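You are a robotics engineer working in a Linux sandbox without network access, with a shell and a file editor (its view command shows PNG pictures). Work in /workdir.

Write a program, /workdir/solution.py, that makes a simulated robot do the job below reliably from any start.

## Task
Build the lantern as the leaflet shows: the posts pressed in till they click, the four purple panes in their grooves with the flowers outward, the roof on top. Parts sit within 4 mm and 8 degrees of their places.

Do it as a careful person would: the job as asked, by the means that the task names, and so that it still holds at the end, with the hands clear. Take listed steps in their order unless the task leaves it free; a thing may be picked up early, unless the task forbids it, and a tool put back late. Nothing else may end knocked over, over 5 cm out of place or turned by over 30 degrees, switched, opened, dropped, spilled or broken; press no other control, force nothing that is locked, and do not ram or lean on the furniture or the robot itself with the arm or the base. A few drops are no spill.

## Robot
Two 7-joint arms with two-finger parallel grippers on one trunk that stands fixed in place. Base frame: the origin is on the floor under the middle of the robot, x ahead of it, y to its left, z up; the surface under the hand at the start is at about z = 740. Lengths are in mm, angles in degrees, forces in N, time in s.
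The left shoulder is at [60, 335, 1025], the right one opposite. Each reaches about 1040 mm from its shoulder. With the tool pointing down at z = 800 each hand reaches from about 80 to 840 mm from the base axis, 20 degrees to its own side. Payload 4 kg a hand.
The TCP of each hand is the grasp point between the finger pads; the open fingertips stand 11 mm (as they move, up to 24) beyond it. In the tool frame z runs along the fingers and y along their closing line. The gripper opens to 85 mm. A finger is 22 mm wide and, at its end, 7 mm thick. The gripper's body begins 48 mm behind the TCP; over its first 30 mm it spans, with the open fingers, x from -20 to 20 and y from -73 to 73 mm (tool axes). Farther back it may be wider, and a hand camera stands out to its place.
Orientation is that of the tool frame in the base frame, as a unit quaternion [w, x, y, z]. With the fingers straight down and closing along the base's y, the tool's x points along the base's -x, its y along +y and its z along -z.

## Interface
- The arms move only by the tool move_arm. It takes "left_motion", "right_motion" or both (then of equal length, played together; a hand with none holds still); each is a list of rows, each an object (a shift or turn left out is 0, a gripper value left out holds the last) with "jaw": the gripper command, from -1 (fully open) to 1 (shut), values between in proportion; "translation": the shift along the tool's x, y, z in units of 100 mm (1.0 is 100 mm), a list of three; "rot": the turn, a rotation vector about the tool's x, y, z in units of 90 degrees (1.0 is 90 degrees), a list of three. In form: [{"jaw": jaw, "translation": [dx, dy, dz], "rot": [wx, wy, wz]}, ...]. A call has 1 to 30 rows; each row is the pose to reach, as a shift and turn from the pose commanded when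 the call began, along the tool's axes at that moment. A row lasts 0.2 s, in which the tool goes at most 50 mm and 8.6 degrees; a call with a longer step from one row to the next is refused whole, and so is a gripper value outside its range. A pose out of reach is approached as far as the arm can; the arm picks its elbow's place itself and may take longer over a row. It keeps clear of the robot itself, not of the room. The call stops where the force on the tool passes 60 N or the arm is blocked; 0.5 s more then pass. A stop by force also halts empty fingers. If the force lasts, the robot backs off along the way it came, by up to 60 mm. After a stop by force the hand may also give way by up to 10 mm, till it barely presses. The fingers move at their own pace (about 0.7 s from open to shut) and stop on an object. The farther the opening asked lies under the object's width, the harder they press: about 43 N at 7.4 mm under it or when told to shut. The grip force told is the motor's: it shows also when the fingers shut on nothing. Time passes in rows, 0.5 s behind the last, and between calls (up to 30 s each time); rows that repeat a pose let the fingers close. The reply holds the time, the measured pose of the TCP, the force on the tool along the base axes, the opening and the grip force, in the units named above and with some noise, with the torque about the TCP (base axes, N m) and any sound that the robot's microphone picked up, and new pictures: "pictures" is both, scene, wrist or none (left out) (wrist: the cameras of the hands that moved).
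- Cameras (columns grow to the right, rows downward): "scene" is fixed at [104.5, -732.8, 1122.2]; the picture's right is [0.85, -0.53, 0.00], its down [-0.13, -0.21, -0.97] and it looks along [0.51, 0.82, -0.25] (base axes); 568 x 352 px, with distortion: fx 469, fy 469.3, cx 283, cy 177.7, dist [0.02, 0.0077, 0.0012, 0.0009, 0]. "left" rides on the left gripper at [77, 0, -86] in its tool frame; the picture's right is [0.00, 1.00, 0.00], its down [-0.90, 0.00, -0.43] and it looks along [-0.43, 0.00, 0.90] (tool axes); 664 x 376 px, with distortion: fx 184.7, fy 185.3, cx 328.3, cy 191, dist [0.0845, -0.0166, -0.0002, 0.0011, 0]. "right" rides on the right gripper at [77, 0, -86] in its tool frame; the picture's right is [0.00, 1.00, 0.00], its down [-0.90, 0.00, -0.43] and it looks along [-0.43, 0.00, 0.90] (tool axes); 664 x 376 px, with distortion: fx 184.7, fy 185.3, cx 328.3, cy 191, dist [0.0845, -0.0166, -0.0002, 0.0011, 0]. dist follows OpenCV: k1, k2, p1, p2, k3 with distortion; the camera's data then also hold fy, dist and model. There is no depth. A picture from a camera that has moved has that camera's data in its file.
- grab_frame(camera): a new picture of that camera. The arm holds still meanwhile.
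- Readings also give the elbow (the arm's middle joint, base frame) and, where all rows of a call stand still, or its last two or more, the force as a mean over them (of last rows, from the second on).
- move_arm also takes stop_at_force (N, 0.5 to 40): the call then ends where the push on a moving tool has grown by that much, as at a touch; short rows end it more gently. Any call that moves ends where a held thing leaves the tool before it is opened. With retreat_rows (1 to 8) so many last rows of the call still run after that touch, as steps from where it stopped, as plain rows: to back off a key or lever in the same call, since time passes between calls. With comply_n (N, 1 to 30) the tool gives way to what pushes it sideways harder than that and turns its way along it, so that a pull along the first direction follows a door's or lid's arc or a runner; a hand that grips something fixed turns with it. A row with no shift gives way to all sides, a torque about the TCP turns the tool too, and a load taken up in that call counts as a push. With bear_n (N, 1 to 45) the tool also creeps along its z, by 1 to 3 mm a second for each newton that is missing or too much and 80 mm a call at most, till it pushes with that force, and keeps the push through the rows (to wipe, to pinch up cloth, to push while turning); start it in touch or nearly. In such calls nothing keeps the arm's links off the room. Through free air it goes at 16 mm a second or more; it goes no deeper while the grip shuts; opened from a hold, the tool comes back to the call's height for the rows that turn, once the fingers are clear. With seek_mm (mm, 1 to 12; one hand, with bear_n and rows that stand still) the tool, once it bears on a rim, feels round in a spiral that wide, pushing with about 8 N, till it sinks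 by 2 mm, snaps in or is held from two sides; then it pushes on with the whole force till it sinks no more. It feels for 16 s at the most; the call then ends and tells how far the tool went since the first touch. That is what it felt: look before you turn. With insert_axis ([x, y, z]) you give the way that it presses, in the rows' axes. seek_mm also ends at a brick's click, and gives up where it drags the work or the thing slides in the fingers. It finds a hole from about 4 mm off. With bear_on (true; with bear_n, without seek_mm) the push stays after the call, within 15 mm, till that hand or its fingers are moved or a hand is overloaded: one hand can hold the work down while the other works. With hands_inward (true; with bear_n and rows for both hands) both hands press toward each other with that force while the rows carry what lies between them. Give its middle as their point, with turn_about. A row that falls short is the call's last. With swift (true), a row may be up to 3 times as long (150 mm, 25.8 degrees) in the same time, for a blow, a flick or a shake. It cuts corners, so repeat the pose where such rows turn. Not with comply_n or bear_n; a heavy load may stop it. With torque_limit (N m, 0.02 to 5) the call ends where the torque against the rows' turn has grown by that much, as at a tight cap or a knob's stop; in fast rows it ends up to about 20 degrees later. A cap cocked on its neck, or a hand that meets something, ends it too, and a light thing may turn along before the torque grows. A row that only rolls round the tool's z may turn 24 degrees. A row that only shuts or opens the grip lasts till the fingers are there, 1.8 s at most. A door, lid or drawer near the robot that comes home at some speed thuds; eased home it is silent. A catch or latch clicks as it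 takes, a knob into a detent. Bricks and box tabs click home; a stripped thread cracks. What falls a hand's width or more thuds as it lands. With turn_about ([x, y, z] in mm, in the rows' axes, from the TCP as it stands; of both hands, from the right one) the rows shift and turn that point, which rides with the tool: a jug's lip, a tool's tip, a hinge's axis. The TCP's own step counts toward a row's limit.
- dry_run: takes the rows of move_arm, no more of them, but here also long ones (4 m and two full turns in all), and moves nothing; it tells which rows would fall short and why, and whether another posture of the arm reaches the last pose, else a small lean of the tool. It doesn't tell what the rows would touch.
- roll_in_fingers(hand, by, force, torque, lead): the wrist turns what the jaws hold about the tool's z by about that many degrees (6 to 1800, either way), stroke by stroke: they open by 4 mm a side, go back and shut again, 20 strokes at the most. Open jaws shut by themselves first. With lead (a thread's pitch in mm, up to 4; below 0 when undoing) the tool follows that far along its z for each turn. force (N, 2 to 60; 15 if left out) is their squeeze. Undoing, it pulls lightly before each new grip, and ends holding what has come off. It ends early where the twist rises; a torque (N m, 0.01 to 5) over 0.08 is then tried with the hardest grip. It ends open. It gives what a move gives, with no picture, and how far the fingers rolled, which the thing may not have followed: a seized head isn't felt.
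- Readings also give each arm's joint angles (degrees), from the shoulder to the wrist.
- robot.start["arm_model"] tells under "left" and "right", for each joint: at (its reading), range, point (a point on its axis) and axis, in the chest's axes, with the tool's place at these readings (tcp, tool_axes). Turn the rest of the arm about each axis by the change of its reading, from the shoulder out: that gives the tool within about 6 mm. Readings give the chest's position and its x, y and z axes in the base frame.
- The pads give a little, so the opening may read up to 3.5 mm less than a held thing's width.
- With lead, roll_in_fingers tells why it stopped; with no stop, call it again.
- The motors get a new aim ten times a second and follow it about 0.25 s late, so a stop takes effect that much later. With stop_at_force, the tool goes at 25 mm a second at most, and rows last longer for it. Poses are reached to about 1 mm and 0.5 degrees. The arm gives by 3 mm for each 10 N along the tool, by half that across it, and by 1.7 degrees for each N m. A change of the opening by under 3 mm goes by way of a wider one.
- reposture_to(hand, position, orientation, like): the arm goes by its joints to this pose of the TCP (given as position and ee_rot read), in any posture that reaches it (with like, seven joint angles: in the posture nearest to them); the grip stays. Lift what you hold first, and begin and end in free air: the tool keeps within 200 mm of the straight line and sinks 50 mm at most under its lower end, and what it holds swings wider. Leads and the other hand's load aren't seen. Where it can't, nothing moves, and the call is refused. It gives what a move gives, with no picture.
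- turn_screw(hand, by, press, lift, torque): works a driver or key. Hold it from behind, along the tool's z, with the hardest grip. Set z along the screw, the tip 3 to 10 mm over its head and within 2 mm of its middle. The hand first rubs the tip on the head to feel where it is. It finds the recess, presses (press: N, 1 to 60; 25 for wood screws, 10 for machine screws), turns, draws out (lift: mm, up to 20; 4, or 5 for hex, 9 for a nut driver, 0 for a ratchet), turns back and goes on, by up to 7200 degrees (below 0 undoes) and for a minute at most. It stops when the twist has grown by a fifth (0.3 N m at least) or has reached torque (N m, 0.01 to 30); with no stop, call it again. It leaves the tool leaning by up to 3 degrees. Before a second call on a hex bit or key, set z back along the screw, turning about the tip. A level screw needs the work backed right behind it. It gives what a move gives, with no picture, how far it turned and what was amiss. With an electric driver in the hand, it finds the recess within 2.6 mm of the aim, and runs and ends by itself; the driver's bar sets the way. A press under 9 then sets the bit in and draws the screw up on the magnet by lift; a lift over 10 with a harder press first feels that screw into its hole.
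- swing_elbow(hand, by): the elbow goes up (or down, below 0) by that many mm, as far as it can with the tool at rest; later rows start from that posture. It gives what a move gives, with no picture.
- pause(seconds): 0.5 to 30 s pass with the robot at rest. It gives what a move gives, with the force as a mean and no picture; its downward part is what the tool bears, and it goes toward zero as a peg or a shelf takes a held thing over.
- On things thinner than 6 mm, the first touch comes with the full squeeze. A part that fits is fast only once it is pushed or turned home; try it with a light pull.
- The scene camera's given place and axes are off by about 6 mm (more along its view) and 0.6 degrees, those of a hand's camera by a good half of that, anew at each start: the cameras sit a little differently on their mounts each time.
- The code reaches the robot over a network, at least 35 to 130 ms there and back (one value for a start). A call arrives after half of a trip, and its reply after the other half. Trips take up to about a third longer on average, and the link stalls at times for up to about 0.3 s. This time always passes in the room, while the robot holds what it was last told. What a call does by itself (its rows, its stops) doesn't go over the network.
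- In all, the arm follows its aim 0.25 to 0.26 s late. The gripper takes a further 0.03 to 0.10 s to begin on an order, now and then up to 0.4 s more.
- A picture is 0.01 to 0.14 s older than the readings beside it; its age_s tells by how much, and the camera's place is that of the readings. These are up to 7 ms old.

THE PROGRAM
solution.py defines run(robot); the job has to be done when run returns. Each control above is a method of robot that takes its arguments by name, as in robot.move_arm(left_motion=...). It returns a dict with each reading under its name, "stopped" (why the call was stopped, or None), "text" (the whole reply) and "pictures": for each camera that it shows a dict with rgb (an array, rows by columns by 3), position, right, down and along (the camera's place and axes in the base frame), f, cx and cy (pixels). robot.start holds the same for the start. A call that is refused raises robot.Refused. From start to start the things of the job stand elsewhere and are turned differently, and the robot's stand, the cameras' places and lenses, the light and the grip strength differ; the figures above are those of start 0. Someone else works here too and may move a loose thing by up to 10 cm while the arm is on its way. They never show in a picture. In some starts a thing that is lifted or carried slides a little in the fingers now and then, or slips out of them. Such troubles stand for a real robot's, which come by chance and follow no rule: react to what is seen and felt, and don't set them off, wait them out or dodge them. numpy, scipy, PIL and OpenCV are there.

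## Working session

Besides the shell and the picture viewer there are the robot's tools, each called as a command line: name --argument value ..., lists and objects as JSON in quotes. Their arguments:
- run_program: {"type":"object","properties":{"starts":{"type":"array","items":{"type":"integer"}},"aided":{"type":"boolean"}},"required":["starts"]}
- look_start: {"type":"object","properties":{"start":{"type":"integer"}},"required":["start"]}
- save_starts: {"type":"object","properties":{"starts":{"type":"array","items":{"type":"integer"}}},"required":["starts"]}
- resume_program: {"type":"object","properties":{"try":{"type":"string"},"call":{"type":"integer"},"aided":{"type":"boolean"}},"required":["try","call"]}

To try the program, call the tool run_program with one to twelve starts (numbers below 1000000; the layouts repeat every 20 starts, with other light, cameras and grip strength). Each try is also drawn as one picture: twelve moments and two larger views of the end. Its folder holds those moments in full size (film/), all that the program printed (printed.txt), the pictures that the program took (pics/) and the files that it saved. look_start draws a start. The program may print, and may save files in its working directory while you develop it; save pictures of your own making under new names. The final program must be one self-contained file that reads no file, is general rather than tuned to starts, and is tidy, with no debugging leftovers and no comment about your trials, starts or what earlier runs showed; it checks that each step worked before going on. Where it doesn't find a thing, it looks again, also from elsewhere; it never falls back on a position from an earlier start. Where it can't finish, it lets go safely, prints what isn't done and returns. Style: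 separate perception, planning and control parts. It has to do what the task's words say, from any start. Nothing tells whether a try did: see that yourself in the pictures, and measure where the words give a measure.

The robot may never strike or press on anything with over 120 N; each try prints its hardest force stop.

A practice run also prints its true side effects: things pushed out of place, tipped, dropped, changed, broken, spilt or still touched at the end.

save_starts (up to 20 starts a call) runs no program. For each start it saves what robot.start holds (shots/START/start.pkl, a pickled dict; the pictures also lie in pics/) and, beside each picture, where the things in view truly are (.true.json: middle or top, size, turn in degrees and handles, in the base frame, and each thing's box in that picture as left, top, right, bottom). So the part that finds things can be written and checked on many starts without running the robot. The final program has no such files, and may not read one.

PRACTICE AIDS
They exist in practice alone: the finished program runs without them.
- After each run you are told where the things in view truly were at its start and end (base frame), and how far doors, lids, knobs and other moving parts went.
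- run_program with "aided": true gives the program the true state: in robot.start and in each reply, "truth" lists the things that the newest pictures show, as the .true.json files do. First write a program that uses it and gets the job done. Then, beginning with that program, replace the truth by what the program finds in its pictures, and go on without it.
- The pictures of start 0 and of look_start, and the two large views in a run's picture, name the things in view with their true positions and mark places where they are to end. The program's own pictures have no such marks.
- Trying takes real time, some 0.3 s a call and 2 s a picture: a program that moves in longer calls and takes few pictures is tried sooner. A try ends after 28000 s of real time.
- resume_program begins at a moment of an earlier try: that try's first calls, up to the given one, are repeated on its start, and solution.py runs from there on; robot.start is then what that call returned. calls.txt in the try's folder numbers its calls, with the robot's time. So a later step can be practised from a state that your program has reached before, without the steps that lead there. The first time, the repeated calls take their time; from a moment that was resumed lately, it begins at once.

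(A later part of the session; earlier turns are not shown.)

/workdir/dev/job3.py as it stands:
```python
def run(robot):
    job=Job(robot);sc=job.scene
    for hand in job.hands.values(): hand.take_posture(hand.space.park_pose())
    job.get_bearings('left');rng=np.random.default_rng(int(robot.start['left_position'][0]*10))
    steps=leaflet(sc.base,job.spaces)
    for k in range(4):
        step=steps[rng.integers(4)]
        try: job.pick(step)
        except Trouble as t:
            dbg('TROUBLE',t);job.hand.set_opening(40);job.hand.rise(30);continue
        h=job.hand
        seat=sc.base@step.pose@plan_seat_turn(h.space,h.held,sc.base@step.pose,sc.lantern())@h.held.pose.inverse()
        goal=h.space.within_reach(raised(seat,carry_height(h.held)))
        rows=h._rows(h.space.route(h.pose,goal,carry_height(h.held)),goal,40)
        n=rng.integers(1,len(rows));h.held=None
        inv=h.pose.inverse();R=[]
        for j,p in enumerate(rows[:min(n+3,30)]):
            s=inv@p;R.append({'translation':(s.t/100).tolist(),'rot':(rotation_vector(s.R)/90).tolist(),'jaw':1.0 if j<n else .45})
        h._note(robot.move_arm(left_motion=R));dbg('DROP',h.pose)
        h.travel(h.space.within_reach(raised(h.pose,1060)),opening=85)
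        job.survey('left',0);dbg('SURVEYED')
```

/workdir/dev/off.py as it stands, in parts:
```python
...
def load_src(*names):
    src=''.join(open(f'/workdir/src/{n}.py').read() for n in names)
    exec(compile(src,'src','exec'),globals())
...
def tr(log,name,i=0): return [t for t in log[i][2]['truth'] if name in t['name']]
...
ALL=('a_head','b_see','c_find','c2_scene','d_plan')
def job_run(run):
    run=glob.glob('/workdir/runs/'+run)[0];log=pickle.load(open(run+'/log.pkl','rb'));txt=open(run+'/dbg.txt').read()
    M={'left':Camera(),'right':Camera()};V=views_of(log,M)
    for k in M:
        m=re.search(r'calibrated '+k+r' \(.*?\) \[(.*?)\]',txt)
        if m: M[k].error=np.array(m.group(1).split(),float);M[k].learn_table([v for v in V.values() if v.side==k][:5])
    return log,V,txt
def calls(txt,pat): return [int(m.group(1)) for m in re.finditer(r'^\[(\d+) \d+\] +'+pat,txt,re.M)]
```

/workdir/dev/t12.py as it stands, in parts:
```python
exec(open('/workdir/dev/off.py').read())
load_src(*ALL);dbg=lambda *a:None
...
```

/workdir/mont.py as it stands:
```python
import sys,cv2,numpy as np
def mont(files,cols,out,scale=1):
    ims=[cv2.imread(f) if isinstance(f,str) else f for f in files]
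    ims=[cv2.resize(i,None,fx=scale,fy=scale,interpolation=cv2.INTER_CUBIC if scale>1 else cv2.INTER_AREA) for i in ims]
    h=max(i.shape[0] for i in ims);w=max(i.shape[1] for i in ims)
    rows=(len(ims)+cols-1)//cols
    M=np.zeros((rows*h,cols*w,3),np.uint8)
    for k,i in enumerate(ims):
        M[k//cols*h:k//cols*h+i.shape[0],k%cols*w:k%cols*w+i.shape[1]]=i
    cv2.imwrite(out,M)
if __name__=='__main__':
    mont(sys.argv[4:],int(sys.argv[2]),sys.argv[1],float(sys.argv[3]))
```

run_program --starts '[0,1,3,4,6,7,8,9,12,14]' --aided true

```text
start 0: the program ran to its end; ended at 132 s after 56 calls; force stops 0; side effects: none; picture: runs/012_start0/film.png
truly, at the start (base frame, mm): lantern base middle [542.0, 14.0, 751.0], turned -49.0 degrees; battery candle middle [382.0, 110.0, 760.0], turned -68.0 degrees; amber shade middle [611.0, 491.0, 778.0], turned 146.0 degrees; purple pane middle [434.0, -230.0, 812.0], turned -98.0 degrees; purple pane middle [500.0, -269.0, 812.0], turned -98.0 degrees; purple pane middle [573.0, -249.0, 812.0], turned -98.0 degrees; purple pane middle [638.0, -288.0, 812.0], turned -98.0 degrees; lantern roof middle [643.0, 267.0, 771.0], turned -5.0 degrees; grooved post middle [414.0, 372.0, 821.0], turned -97.0 degrees; grooved post middle [405.0, 297.0, 821.0], turned -97.0 degrees; grooved post middle [489.0, 363.0, 821.0], turned -97.0 degrees; grooved post middle [480.0, 288.0, 821.0], turned -97.0 degrees; pane board middle [542.0, -297.0, 754.0], turned -98.0 degrees; post board middle [536.0, 377.0, 750.0], turned -97.0 degrees; lantern leaflet middle [870.0, -34.0, 873.0], turned -85.0 degrees
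truly, at the end (base frame, mm): lantern base middle [542.0, 14.0, 751.0], turned -49.0 degrees; battery candle middle [382.0, 110.0, 760.0], turned -68.0 degrees; amber shade middle [611.0, 491.0, 778.0], turned 146.0 degrees; purple pane middle [434.0, -230.0, 812.0], turned -98.0 degrees; purple pane middle [500.0, -269.0, 812.0], turned -98.0 degrees; purple pane middle [573.0, -249.0, 812.0], turned -98.0 degrees; purple pane middle [638.0, -288.0, 812.0], turned -98.0 degrees; lantern roof middle [643.0, 267.0, 771.0], turned -5.0 degrees; grooved post middle [531.0, 167.0, 749.0], turned -132.0 degrees; grooved post middle [463.0, 199.0, 749.0], turned 163.0 degrees; grooved post middle [695.0, 187.0, 764.0], turned -61.0 degrees; grooved post middle [493.0, 286.0, 822.0], turned -97.0 degrees; pane board middle [542.0, -297.0, 754.0], turned -98.0 degrees; post board middle [536.0, 377.0, 750.0], turned -97.0 degrees

start 1: the program ran to its end; ended at 158 s after 66 calls; force stops 0; side effects: none; picture: runs/012_start1/film.png
truly, at the start (base frame, mm): lantern base middle [364.0, 18.0, 751.0], turned -66.0 degrees; battery candle middle [365.0, 437.0, 768.0], turned -61.0 degrees; amber shade middle [461.0, 449.0, 778.0], turned 25.0 degrees; purple pane middle [328.0, -217.0, 812.0], turned -98.0 degrees; purple pane middle [393.0, -257.0, 812.0], turned -98.0 degrees; purple pane middle [467.0, -237.0, 812.0], turned -98.0 degrees; purple pane middle [531.0, -277.0, 812.0], turned -98.0 degrees; lantern roof middle [532.0, 261.0, 771.0], turned -100.0 degrees; grooved post middle [339.0, 360.0, 821.0], turned -95.0 degrees; grooved post middle [333.0, 286.0, 821.0], turned -95.0 degrees; grooved post middle [414.0, 354.0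, 821.0], turned -95.0 degrees; grooved post middle [408.0, 279.0, 821.0], turned -95.0 degrees; pane board middle [435.0, -286.0, 754.0], turned -98.0 degrees; post board middle [460.0, 370.0, 750.0], turned -95.0 degrees; lantern leaflet middle [795.0, 24.0, 873.0], turned -77.0 degrees
truly, at the end (base frame, mm): lantern base middle [364.0, 18.0, 751.0], turned -66.0 degrees; battery candle middle [365.0, 437.0, 768.0], turned -61.0 degrees; amber shade middle [461.0, 449.0, 778.0], turned 25.0 degrees; purple pane middle [328.0, -217.0, 812.0], turned -98.0 degrees; purple pane middle [393.0, -257.0, 812.0], turned -98.0 degrees; purple pane middle [467.0, -237.0, 812.0], turned -98.0 degrees; purple pane middle [531.0, -277.0, 812.0], turned -98.0 degrees; lantern roof middle [532.0, 261.0, 771.0], turned -100.0 degrees; grooved post middle [322.0, 248.0, 764.0], turned 140.0 degrees; grooved post middle [333.0, 121.0, 761.0], turned 177.0 degrees; grooved post middle [356.0, 64.0, 829.0], turned -140.0 degrees; grooved post middle [376.0, 132.0, 811.0], turned -121.0 degrees; lantern leaflet middle [795.0, 24.0, 873.0], turned -77.0 degrees; pane board middle [435.0, -286.0, 754.0], turned -98.0 degrees; post board middle [460.0, 370.0, 750.0], turned -95.0 degrees

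start 3: the program ran to its end; ended at 151 s after 65 calls; force stops 0; side effects: lantern post1 on the floor; picture: runs/012_start3/film.png
truly, at the start (base frame, mm): lantern base middle [581.0, 117.0, 751.0], turned 48.0 degrees; battery candle middle [488.0, 280.0, 760.0], turned 29.0 degrees; amber shade middle [526.0, 673.0, 770.0], turned -167.0 degrees; purple pane middle [507.0, -129.0, 812.0], turned -100.0 degrees; purple pane middle [571.0, -171.0, 812.0], turned -100.0 degrees; purple pane middle [645.0, -154.0, 812.0], turned -100.0 degrees; purple pane middle [709.0, -197.0, 812.0], turned -100.0 degrees; lantern roof middle [734.0, 497.0, 771.0], turned 152.0 degrees; grooved post middle [470.0, 440.0, 821.0], turned -90.0 degrees; grooved post middle [470.0, 365.0, 821.0], turned -90.0 degrees; grooved post middle [545.0, 440.0, 821.0], turned -90.0 degrees; grooved post middle [545.0, 365.0, 821.0], turned -90.0 degrees; pane board middle [612.0, -202.0, 754.0], turned -100.0 degrees; post board middle [590.0, 460.0, 750.0], turned -90.0 degrees
truly, at the end (base frame, mm): lantern base middle [581.0, 116.0, 751.0], turned 48.0 degrees; battery candle middle [488.0, 280.0, 760.0], turned 29.0 degrees; amber shade middle [526.0, 673.0, 770.0], turned -167.0 degrees; purple pane middle [507.0, -129.0, 812.0], turned -100.0 degrees; purple pane middle [571.0, -171.0, 812.0], turned -100.0 degrees; purple pane middle [645.0, -154.0, 812.0], turned -100.0 degrees; purple pane middle [709.0, -197.0, 812.0], turned -100.0 degrees; lantern roof middle [734.0, 497.0, 771.0], turned 152.0 degrees; grooved post middle [600.0, 42.0, 767.0], turned -4.0 degrees; grooved post middle [557.0, 518.0, 764.0], turned 90.0 degrees; grooved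 post middle [639.0, 224.0, 749.0], turned 49.0 degrees; pane board middle [612.0, -202.0, 754.0], turned -100.0 degrees

start 4: the program ran to its end; ended at 131 s after 59 calls; force stops 0; side effects: none; picture: runs/012_start4/film.png
truly, at the start (base frame, mm): lantern base middle [515.0, -31.0, 751.0], turned -101.0 degrees; battery candle middle [545.0, 453.0, 760.0], turned 22.0 degrees; amber shade middle [625.0, 123.0, 778.0], turned 49.0 degrees; purple pane middle [496.0, -255.0, 812.0], turned -105.0 degrees; purple pane middle [556.0, -302.0, 812.0], turned -105.0 degrees; purple pane middle [632.0, -290.0, 812.0], turned -105.0 degrees; purple pane middle [692.0, -337.0, 812.0], turned -105.0 degrees; lantern roof middle [707.0, 312.0, 771.0], turned 179.0 degrees; grooved post middle [467.0, 228.0, 821.0], turned -93.0 degrees; grooved post middle [463.0, 153.0, 821.0], turned -93.0 degrees; grooved post middle [541.0, 224.0, 821.0], turned -93.0 degrees; grooved post middle [537.0, 149.0, 821.0], turned -93.0 degrees; pane board middle [595.0, -335.0, 754.0], turned -105.0 degrees; post board middle [588.0, 241.0, 750.0], turned -93.0 degrees
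truly, at the end (base frame, mm): lantern base middle [515.0, -31.0, 751.0], turned -101.0 degrees; battery candle middle [545.0, 453.0, 760.0], turned 22.0 degrees; amber shade middle [625.0, 123.0, 778.0], turned 49.0 degrees; purple pane middle [496.0, -255.0, 812.0], turned -105.0 degrees; purple pane middle [556.0, -302.0, 812.0], turned -105.0 degrees; purple pane middle [632.0, -290.0, 812.0], turned -105.0 degrees; purple pane middle [692.0, -337.0, 812.0], turned -105.0 degrees; lantern roof middle [707.0, 312.0, 771.0], turned 179.0 degrees; grooved post middle [619.0, 73.0, 749.0], turned -58.0 degrees; grooved post middle [462.0, 140.0, 822.0], turned -93.0 degrees; grooved post middle [542.0, 239.0, 822.0], turned -93.0 degrees; grooved post middle [532.0, 191.0, 814.0], turned -98.0 degrees; post board middle [588.0, 241.0, 750.0], turned -93.0 degrees

start 6: the program ran to its end; ended at 152 s after 64 calls; force stops 0; side effects: none; picture: runs/012_start6/film.png
truly, at the start (base frame, mm): lantern base middle [425.0, 7.0, 751.0], turned -145.0 degrees; battery candle middle [462.0, 487.0, 768.0], turned -98.0 degrees; amber shade middle [372.0, 555.0, 770.0], turned -67.0 degrees; purple pane middle [352.0, -231.0, 812.0], turned -91.0 degrees; purple pane middle [422.0, -262.0, 812.0], turned -91.0 degrees; purple pane middle [492.0, -234.0, 812.0], turned -91.0 degrees; purple pane middle [562.0, -265.0, 812.0], turned -91.0 degrees; lantern roof middle [525.0, 239.0, 771.0], turned -66.0 degrees; grooved post middle [314.0, 339.0, 821.0], turned -90.0 degrees; grooved post middle [314.0, 264.0, 821.0], turned -90.0 degrees; grooved post middle [389.0, 338.0, 821.0], turned -90.0 degrees; grooved post middle [389.0, 263.0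, 821.0], turned -90.0 degrees; pane board middle [467.0, -286.0, 754.0], turned -91.0 degrees; lantern leaflet middle [796.0, 48.0, 873.0], turned -96.0 degrees; post board middle [434.0, 358.0, 750.0], turned -90.0 degrees
truly, at the end (base frame, mm): lantern base middle [425.0, 7.0, 751.0], turned -145.0 degrees; battery candle middle [462.0, 487.0, 768.0], turned -98.0 degrees; amber shade middle [372.0, 555.0, 770.0], turned -67.0 degrees; purple pane middle [352.0, -231.0, 812.0], turned -91.0 degrees; purple pane middle [422.0, -262.0, 812.0], turned -91.0 degrees; purple pane middle [492.0, -234.0, 812.0], turned -91.0 degrees; purple pane middle [562.0, -265.0, 812.0], turned -91.0 degrees; lantern roof middle [525.0, 239.0, 771.0], turned -66.0 degrees; grooved post middle [356.0, 251.0, 757.0], turned -98.0 degrees; grooved post middle [285.0, -96.0, 749.0], turned -142.0 degrees; grooved post middle [265.0, 87.0, 756.0], turned 0.0 degrees; grooved post middle [362.0, 147.0, 749.0], turned 136.0 degrees; lantern leaflet middle [796.0, 48.0, 873.0], turned -96.0 degrees; pane board middle [467.0, -286.0, 754.0], turned -91.0 degrees; post board middle [434.0, 358.0, 750.0], turned -90.0 degrees

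start 7: the program ran to its end; ended at 143 s after 64 calls; force stops 0; side effects: lantern post2 on the floor; picture: runs/012_start7/film.png
truly, at the start (base frame, mm): lantern base middle [471.0, 69.0, 751.0], turned 162.0 degrees; battery candle middle [479.0, 530.0, 760.0], turned -148.0 degrees; amber shade middle [533.0, 213.0, 775.0], turned -161.0 degrees; purple pane middle [414.0, -180.0, 812.0], turned -89.0 degrees; purple pane middle [484.0, -208.0, 812.0], turned -89.0 degrees; purple pane middle [554.0, -177.0, 812.0], turned -89.0 degrees; purple pane middle [624.0, -205.0, 812.0], turned -89.0 degrees; lantern roof middle [630.0, 411.0, 771.0], turned 69.0 degrees; grooved post middle [370.0, 340.0, 821.0], turned -90.0 degrees; grooved post middle [370.0, 265.0, 821.0], turned -90.0 degrees; grooved post middle [445.0, 340.0, 821.0], turned -90.0 degrees; grooved post middle [445.0, 265.0, 821.0], turned -90.0 degrees; pane board middle [530.0, -229.0, 754.0], turned -89.0 degrees; post board middle [490.0, 360.0, 750.0], turned -90.0 degrees; lantern leaflet middle [811.0, -7.0, 873.0], turned -89.0 degrees
truly, at the end (base frame, mm): lantern base middle [471.0, 69.0, 751.0], turned 162.0 degrees; battery candle middle [479.0, 530.0, 760.0], turned -148.0 degrees; amber shade middle [533.0, 213.0, 775.0], turned -161.0 degrees; purple pane middle [414.0, -180.0, 812.0], turned -89.0 degrees; purple pane middle [484.0, -208.0, 812.0], turned -89.0 degrees; purple pane middle [554.0, -177.0, 812.0], turned -89.0 degrees; purple pane middle [624.0, -205.0, 812.0], turned -89.0 degrees; lantern roof middle [630.0, 411.0, 771.0], turned 69.0 degrees; grooved post middle [354.0, 403.0, 757.0], turned -85.0 degrees; grooved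 post middle [351.0, 117.0, 749.0], turned -1.0 degrees; grooved post middle [431.0, 259.0, 822.0], turned -89.0 degrees; lantern leaflet middle [811.0, -7.0, 873.0], turned -89.0 degrees; pane board middle [530.0, -229.0, 754.0], turned -89.0 degrees; post board middle [490.0, 360.0, 750.0], turned -90.0 degrees

start 8: the program ran to its end; ended at 154 s after 68 calls; force stops 0; side effects: none; picture: runs/012_start8/film.png
truly, at the start (base frame, mm): lantern base middle [615.0, 2.0, 751.0], turned -76.0 degrees; battery candle middle [387.0, 140.0, 760.0], turned -135.0 degrees; amber shade middle [563.0, 175.0, 770.0], turned 16.0 degrees; purple pane middle [449.0, -218.0, 812.0], turned -85.0 degrees; purple pane middle [521.0, -242.0, 812.0], turned -85.0 degrees; purple pane middle [588.0, -206.0, 812.0], turned -85.0 degrees; purple pane middle [660.0, -229.0, 812.0], turned -85.0 degrees; lantern roof middle [682.0, 375.0, 771.0], turned 77.0 degrees; grooved post middle [458.0, 354.0, 821.0], turned -89.0 degrees; grooved post middle [459.0, 279.0, 821.0], turned -89.0 degrees; grooved post middle [533.0, 355.0, 821.0], turned -89.0 degrees; grooved post middle [534.0, 280.0, 821.0], turned -89.0 degrees; post board middle [578.0, 375.0, 750.0], turned -89.0 degrees; pane board middle [568.0, -260.0, 754.0], turned -85.0 degrees
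truly, at the end (base frame, mm): lantern base middle [615.0, 2.0, 751.0], turned -76.0 degrees; battery candle middle [387.0, 140.0, 760.0], turned -135.0 degrees; amber shade middle [563.0, 175.0, 770.0], turned 16.0 degrees; purple pane middle [449.0, -218.0, 812.0], turned -85.0 degrees; purple pane middle [521.0, -242.0, 812.0], turned -85.0 degrees; purple pane middle [588.0, -206.0, 812.0], turned -85.0 degrees; purple pane middle [660.0, -229.0, 812.0], turned -85.0 degrees; lantern roof middle [682.0, 375.0, 771.0], turned 77.0 degrees; grooved post middle [518.0, 172.0, 749.0], turned 165.0 degrees; grooved post middle [620.0, 46.0, 769.0], turned -141.0 degrees; grooved post middle [537.0, 343.0, 832.0], turned -100.0 degrees; grooved post middle [458.0, 281.0, 770.0], turned -90.0 degrees; pane board middle [568.0, -260.0, 754.0], turned -85.0 degrees

start 9: the program ran to its end; ended at 149 s after 65 calls; force stops 0; side effects: none; picture: runs/012_start9/film.png
truly, at the start (base frame, mm): lantern base middle [431.0, 86.0, 751.0], turned 123.0 degrees; battery candle middle [328.0, 570.0, 760.0], turned -106.0 degrees; amber shade middle [261.0, 114.0, 770.0], turned -107.0 degrees; purple pane middle [337.0, -160.0, 812.0], turned -83.0 degrees; purple pane middle [410.0, -181.0, 812.0], turned -83.0 degrees; purple pane middle [476.0, -143.0, 812.0], turned -83.0 degrees; purple pane middle [549.0, -164.0, 812.0], turned -83.0 degrees; lantern roof middle [609.0, 372.0, 770.0], turned -172.0 degrees; grooved post middle [320.0, 340.0, 821.0], turned -90.0 degrees; grooved post middle [320.0, 265.0, 821.0], turned -90.0 degrees; grooved post middle [395.0, 340.0, 821.0], turned -90.0 degrees; grooved post middle [395.0, 265.0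, 821.0], turned -90.0 degrees; pane board middle [458.0, -198.0, 754.0], turned -83.0 degrees; post board middle [440.0, 360.0, 750.0], turned -90.0 degrees; lantern leaflet middle [766.0, 27.0, 873.0], turned -93.0 degrees
truly, at the end (base frame, mm): lantern base middle [431.0, 86.0, 751.0], turned 123.0 degrees; battery candle middle [328.0, 570.0, 760.0], turned -106.0 degrees; amber shade middle [261.0, 114.0, 770.0], turned -107.0 degrees; purple pane middle [337.0, -160.0, 812.0], turned -83.0 degrees; purple pane middle [410.0, -181.0, 812.0], turned -83.0 degrees; purple pane middle [476.0, -143.0, 812.0], turned -83.0 degrees; purple pane middle [549.0, -164.0, 812.0], turned -83.0 degrees; lantern roof middle [609.0, 372.0, 770.0], turned -172.0 degrees; grooved post middle [481.0, 197.0, 754.0], turned 35.0 degrees; grooved post middle [533.0, 27.0, 761.0], turned -100.0 degrees; grooved post middle [496.0, 345.0, 765.0], turned -86.0 degrees; grooved post middle [587.0, 84.0, 749.0], turned -101.0 degrees; lantern leaflet middle [766.0, 27.0, 873.0], turned -93.0 degrees; pane board middle [458.0, -198.0, 754.0], turned -83.0 degrees; post board middle [440.0, 360.0, 750.0], turned -90.0 degrees

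start 12: the program ran to its end; ended at 159 s after 65 calls; force stops 0; side effects: none; picture: runs/012_start12/film.png
truly, at the start (base frame, mm): lantern base middle [426.0, -14.0, 751.0], turned -144.0 degrees; battery candle middle [267.0, 529.0, 760.0], turned 47.0 degrees; amber shade middle [243.0, 40.0, 770.0], turned -53.0 degrees; purple pane middle [285.0, -250.0, 812.0], turned -90.0 degrees; purple pane middle [355.0, -280.0, 812.0], turned -90.0 degrees; purple pane middle [425.0, -250.0, 812.0], turned -90.0 degrees; purple pane middle [495.0, -281.0, 812.0], turned -90.0 degrees; lantern roof middle [513.0, 345.0, 771.0], turned 41.0 degrees; grooved post middle [270.0, 290.0, 821.0], turned -90.0 degrees; grooved post middle [270.0, 215.0, 821.0], turned -90.0 degrees; grooved post middle [345.0, 290.0, 821.0], turned -90.0 degrees; grooved post middle [345.0, 215.0, 821.0], turned -90.0 degrees; pane board middle [401.0, -303.0, 754.0], turned -90.0 degrees; post board middle [390.0, 310.0, 750.0], turned -90.0 degrees; lantern leaflet middle [696.0, -134.0, 873.0], turned -83.0 degrees
truly, at the end (base frame, mm): lantern base middle [426.0, -14.0, 751.0], turned -144.0 degrees; battery candle middle [267.0, 529.0, 760.0], turned 47.0 degrees; amber shade middle [238.0, 37.0, 770.0], turned -60.0 degrees; purple pane middle [285.0, -250.0, 812.0], turned -90.0 degrees; purple pane middle [355.0, -280.0, 812.0], turned -90.0 degrees; purple pane middle [425.0, -250.0, 812.0], turned -90.0 degrees; purple pane middle [495.0, -281.0, 812.0], turned -90.0 degrees; lantern roof middle [513.0, 345.0, 771.0], turned 41.0 degrees; grooved post middle [460.0, 57.0, 767.0], turned -139.0 degrees; grooved post middle [263.0, 70.0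, 749.0], turned 25.0 degrees; grooved post middle [460.0, -138.0, 763.0], turned -139.0 degrees; grooved post middle [340.0, 60.0, 749.0], turned 146.0 degrees; lantern leaflet middle [696.0, -134.0, 873.0], turned -83.0 degrees; pane board middle [401.0, -303.0, 754.0], turned -90.0 degrees; post board middle [390.0, 310.0, 750.0], turned -90.0 degrees

start 14: the program ran to its end; ended at 168 s after 66 calls; force stops 0; side effects: lantern post1 is still touched; picture: runs/012_start14/film.png
truly, at the start (base frame, mm): lantern base middle [359.0, -71.0, 751.0], turned -15.0 degrees; battery candle middle [244.0, 497.0, 760.0], turned -6.0 degrees; amber shade middle [258.0, 103.0, 770.0], turned 22.0 degrees; purple pane middle [292.0, -267.0, 812.0], turned -91.0 degrees; purple pane middle [362.0, -298.0, 812.0], turned -91.0 degrees; purple pane middle [432.0, -270.0, 812.0], turned -91.0 degrees; purple pane middle [502.0, -302.0, 812.0], turned -91.0 degrees; lantern roof middle [463.0, 419.0, 771.0], turned -174.0 degrees; grooved post middle [270.0, 290.0, 821.0], turned -90.0 degrees; grooved post middle [270.0, 215.0, 821.0], turned -90.0 degrees; grooved post middle [345.0, 290.0, 821.0], turned -90.0 degrees; grooved post middle [345.0, 215.0, 821.0], turned -90.0 degrees; pane board middle [406.0, -322.0, 754.0], turned -91.0 degrees; lantern leaflet middle [727.0, -93.0, 873.0], turned -81.0 degrees; post board middle [390.0, 310.0, 750.0], turned -90.0 degrees
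truly, at the end (base frame, mm): lantern base middle [359.0, -71.0, 751.0], turned -15.0 degrees; battery candle middle [244.0, 497.0, 760.0], turned -6.0 degrees; amber shade middle [258.0, 103.0, 770.0], turned 22.0 degrees; purple pane middle [292.0, -267.0, 812.0], turned -91.0 degrees; purple pane middle [362.0, -298.0, 812.0], turned -91.0 degrees; purple pane middle [432.0, -270.0, 812.0], turned -91.0 degrees; purple pane middle [502.0, -302.0, 812.0], turned -91.0 degrees; lantern roof middle [463.0, 419.0, 771.0], turned -174.0 degrees; grooved post middle [315.0, -88.0, 767.0], turned -3.0 degrees; grooved post middle [169.0, 245.0, 752.0], turned -179.0 degrees; grooved post middle [393.0, 379.0, 764.0], turned -5.0 degrees; grooved post middle [376.0, -33.0, 770.0], turned -131.0 degrees; lantern leaflet middle [727.0, -93.0, 873.0], turned -81.0 degrees; pane board middle [406.0, -322.0, 754.0], turned -91.0 degrees; post board middle [390.0, 310.0, 750.0], turned -90.0 degrees
```

```bash
cd /workdir; cat > dev/t13.py <<'E'
exec(open('/workdir/dev/off.py').read())
load_src(*ALL);dbg=lambda *a:None
ims=[];S=[]
for s in (0,1,3,4,6,7,8,9,12,14):
    log,V,txt=job_run(f'012_start{s}');T0=tr(log,'grooved')
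    i=calls(txt,'SURVEYED')[-1]
    T=[t for t in tr(log,'grooved',i)]
    print(s,[(int(t['centre'][2]),t['tilt']) for t in T],re.findall('TROUBLE.*',txt))
    ims.append(V[i].rgb[:300,130:560,::-1].astype(np.uint8).copy());cv2.putText(ims[-1],str(s),(3,14),0,.5,(255,0,0))
mont(ims,4,'v/a.png',.9)
E
python3 dev/t13.py | cut -c1-220
```

```text
0 [(749, 90), (749, 90), (764, 90), (822, 12)] ['TROUBLE the post is not where it was']
1 [(764, 103), (761, 79), (829, 0), (811, 0)] []
3 [(767, 90), (9, 90), (764, 96), (749, 90)] []
4 [(749, 90), (822, 11), (822, 13), (814, 40)] ['TROUBLE the post is not where it was']
6 [(757, 90), (749, 90), (756, 103), (749, 90)] []
7 [(757, 90), (749, 90), (9, 90), (822, 14)] []
8 [(749, 90), (769, 90), (832, 0), (770, 90)] []
9 [(754, 94), (761, 100), (765, 82), (749, 90)] []
12 [(767, 90), (749, 90), (763, 96), (749, 90)] []
14 [(767, 90), (752, 92), (764, 90), (770, 86)] []
```

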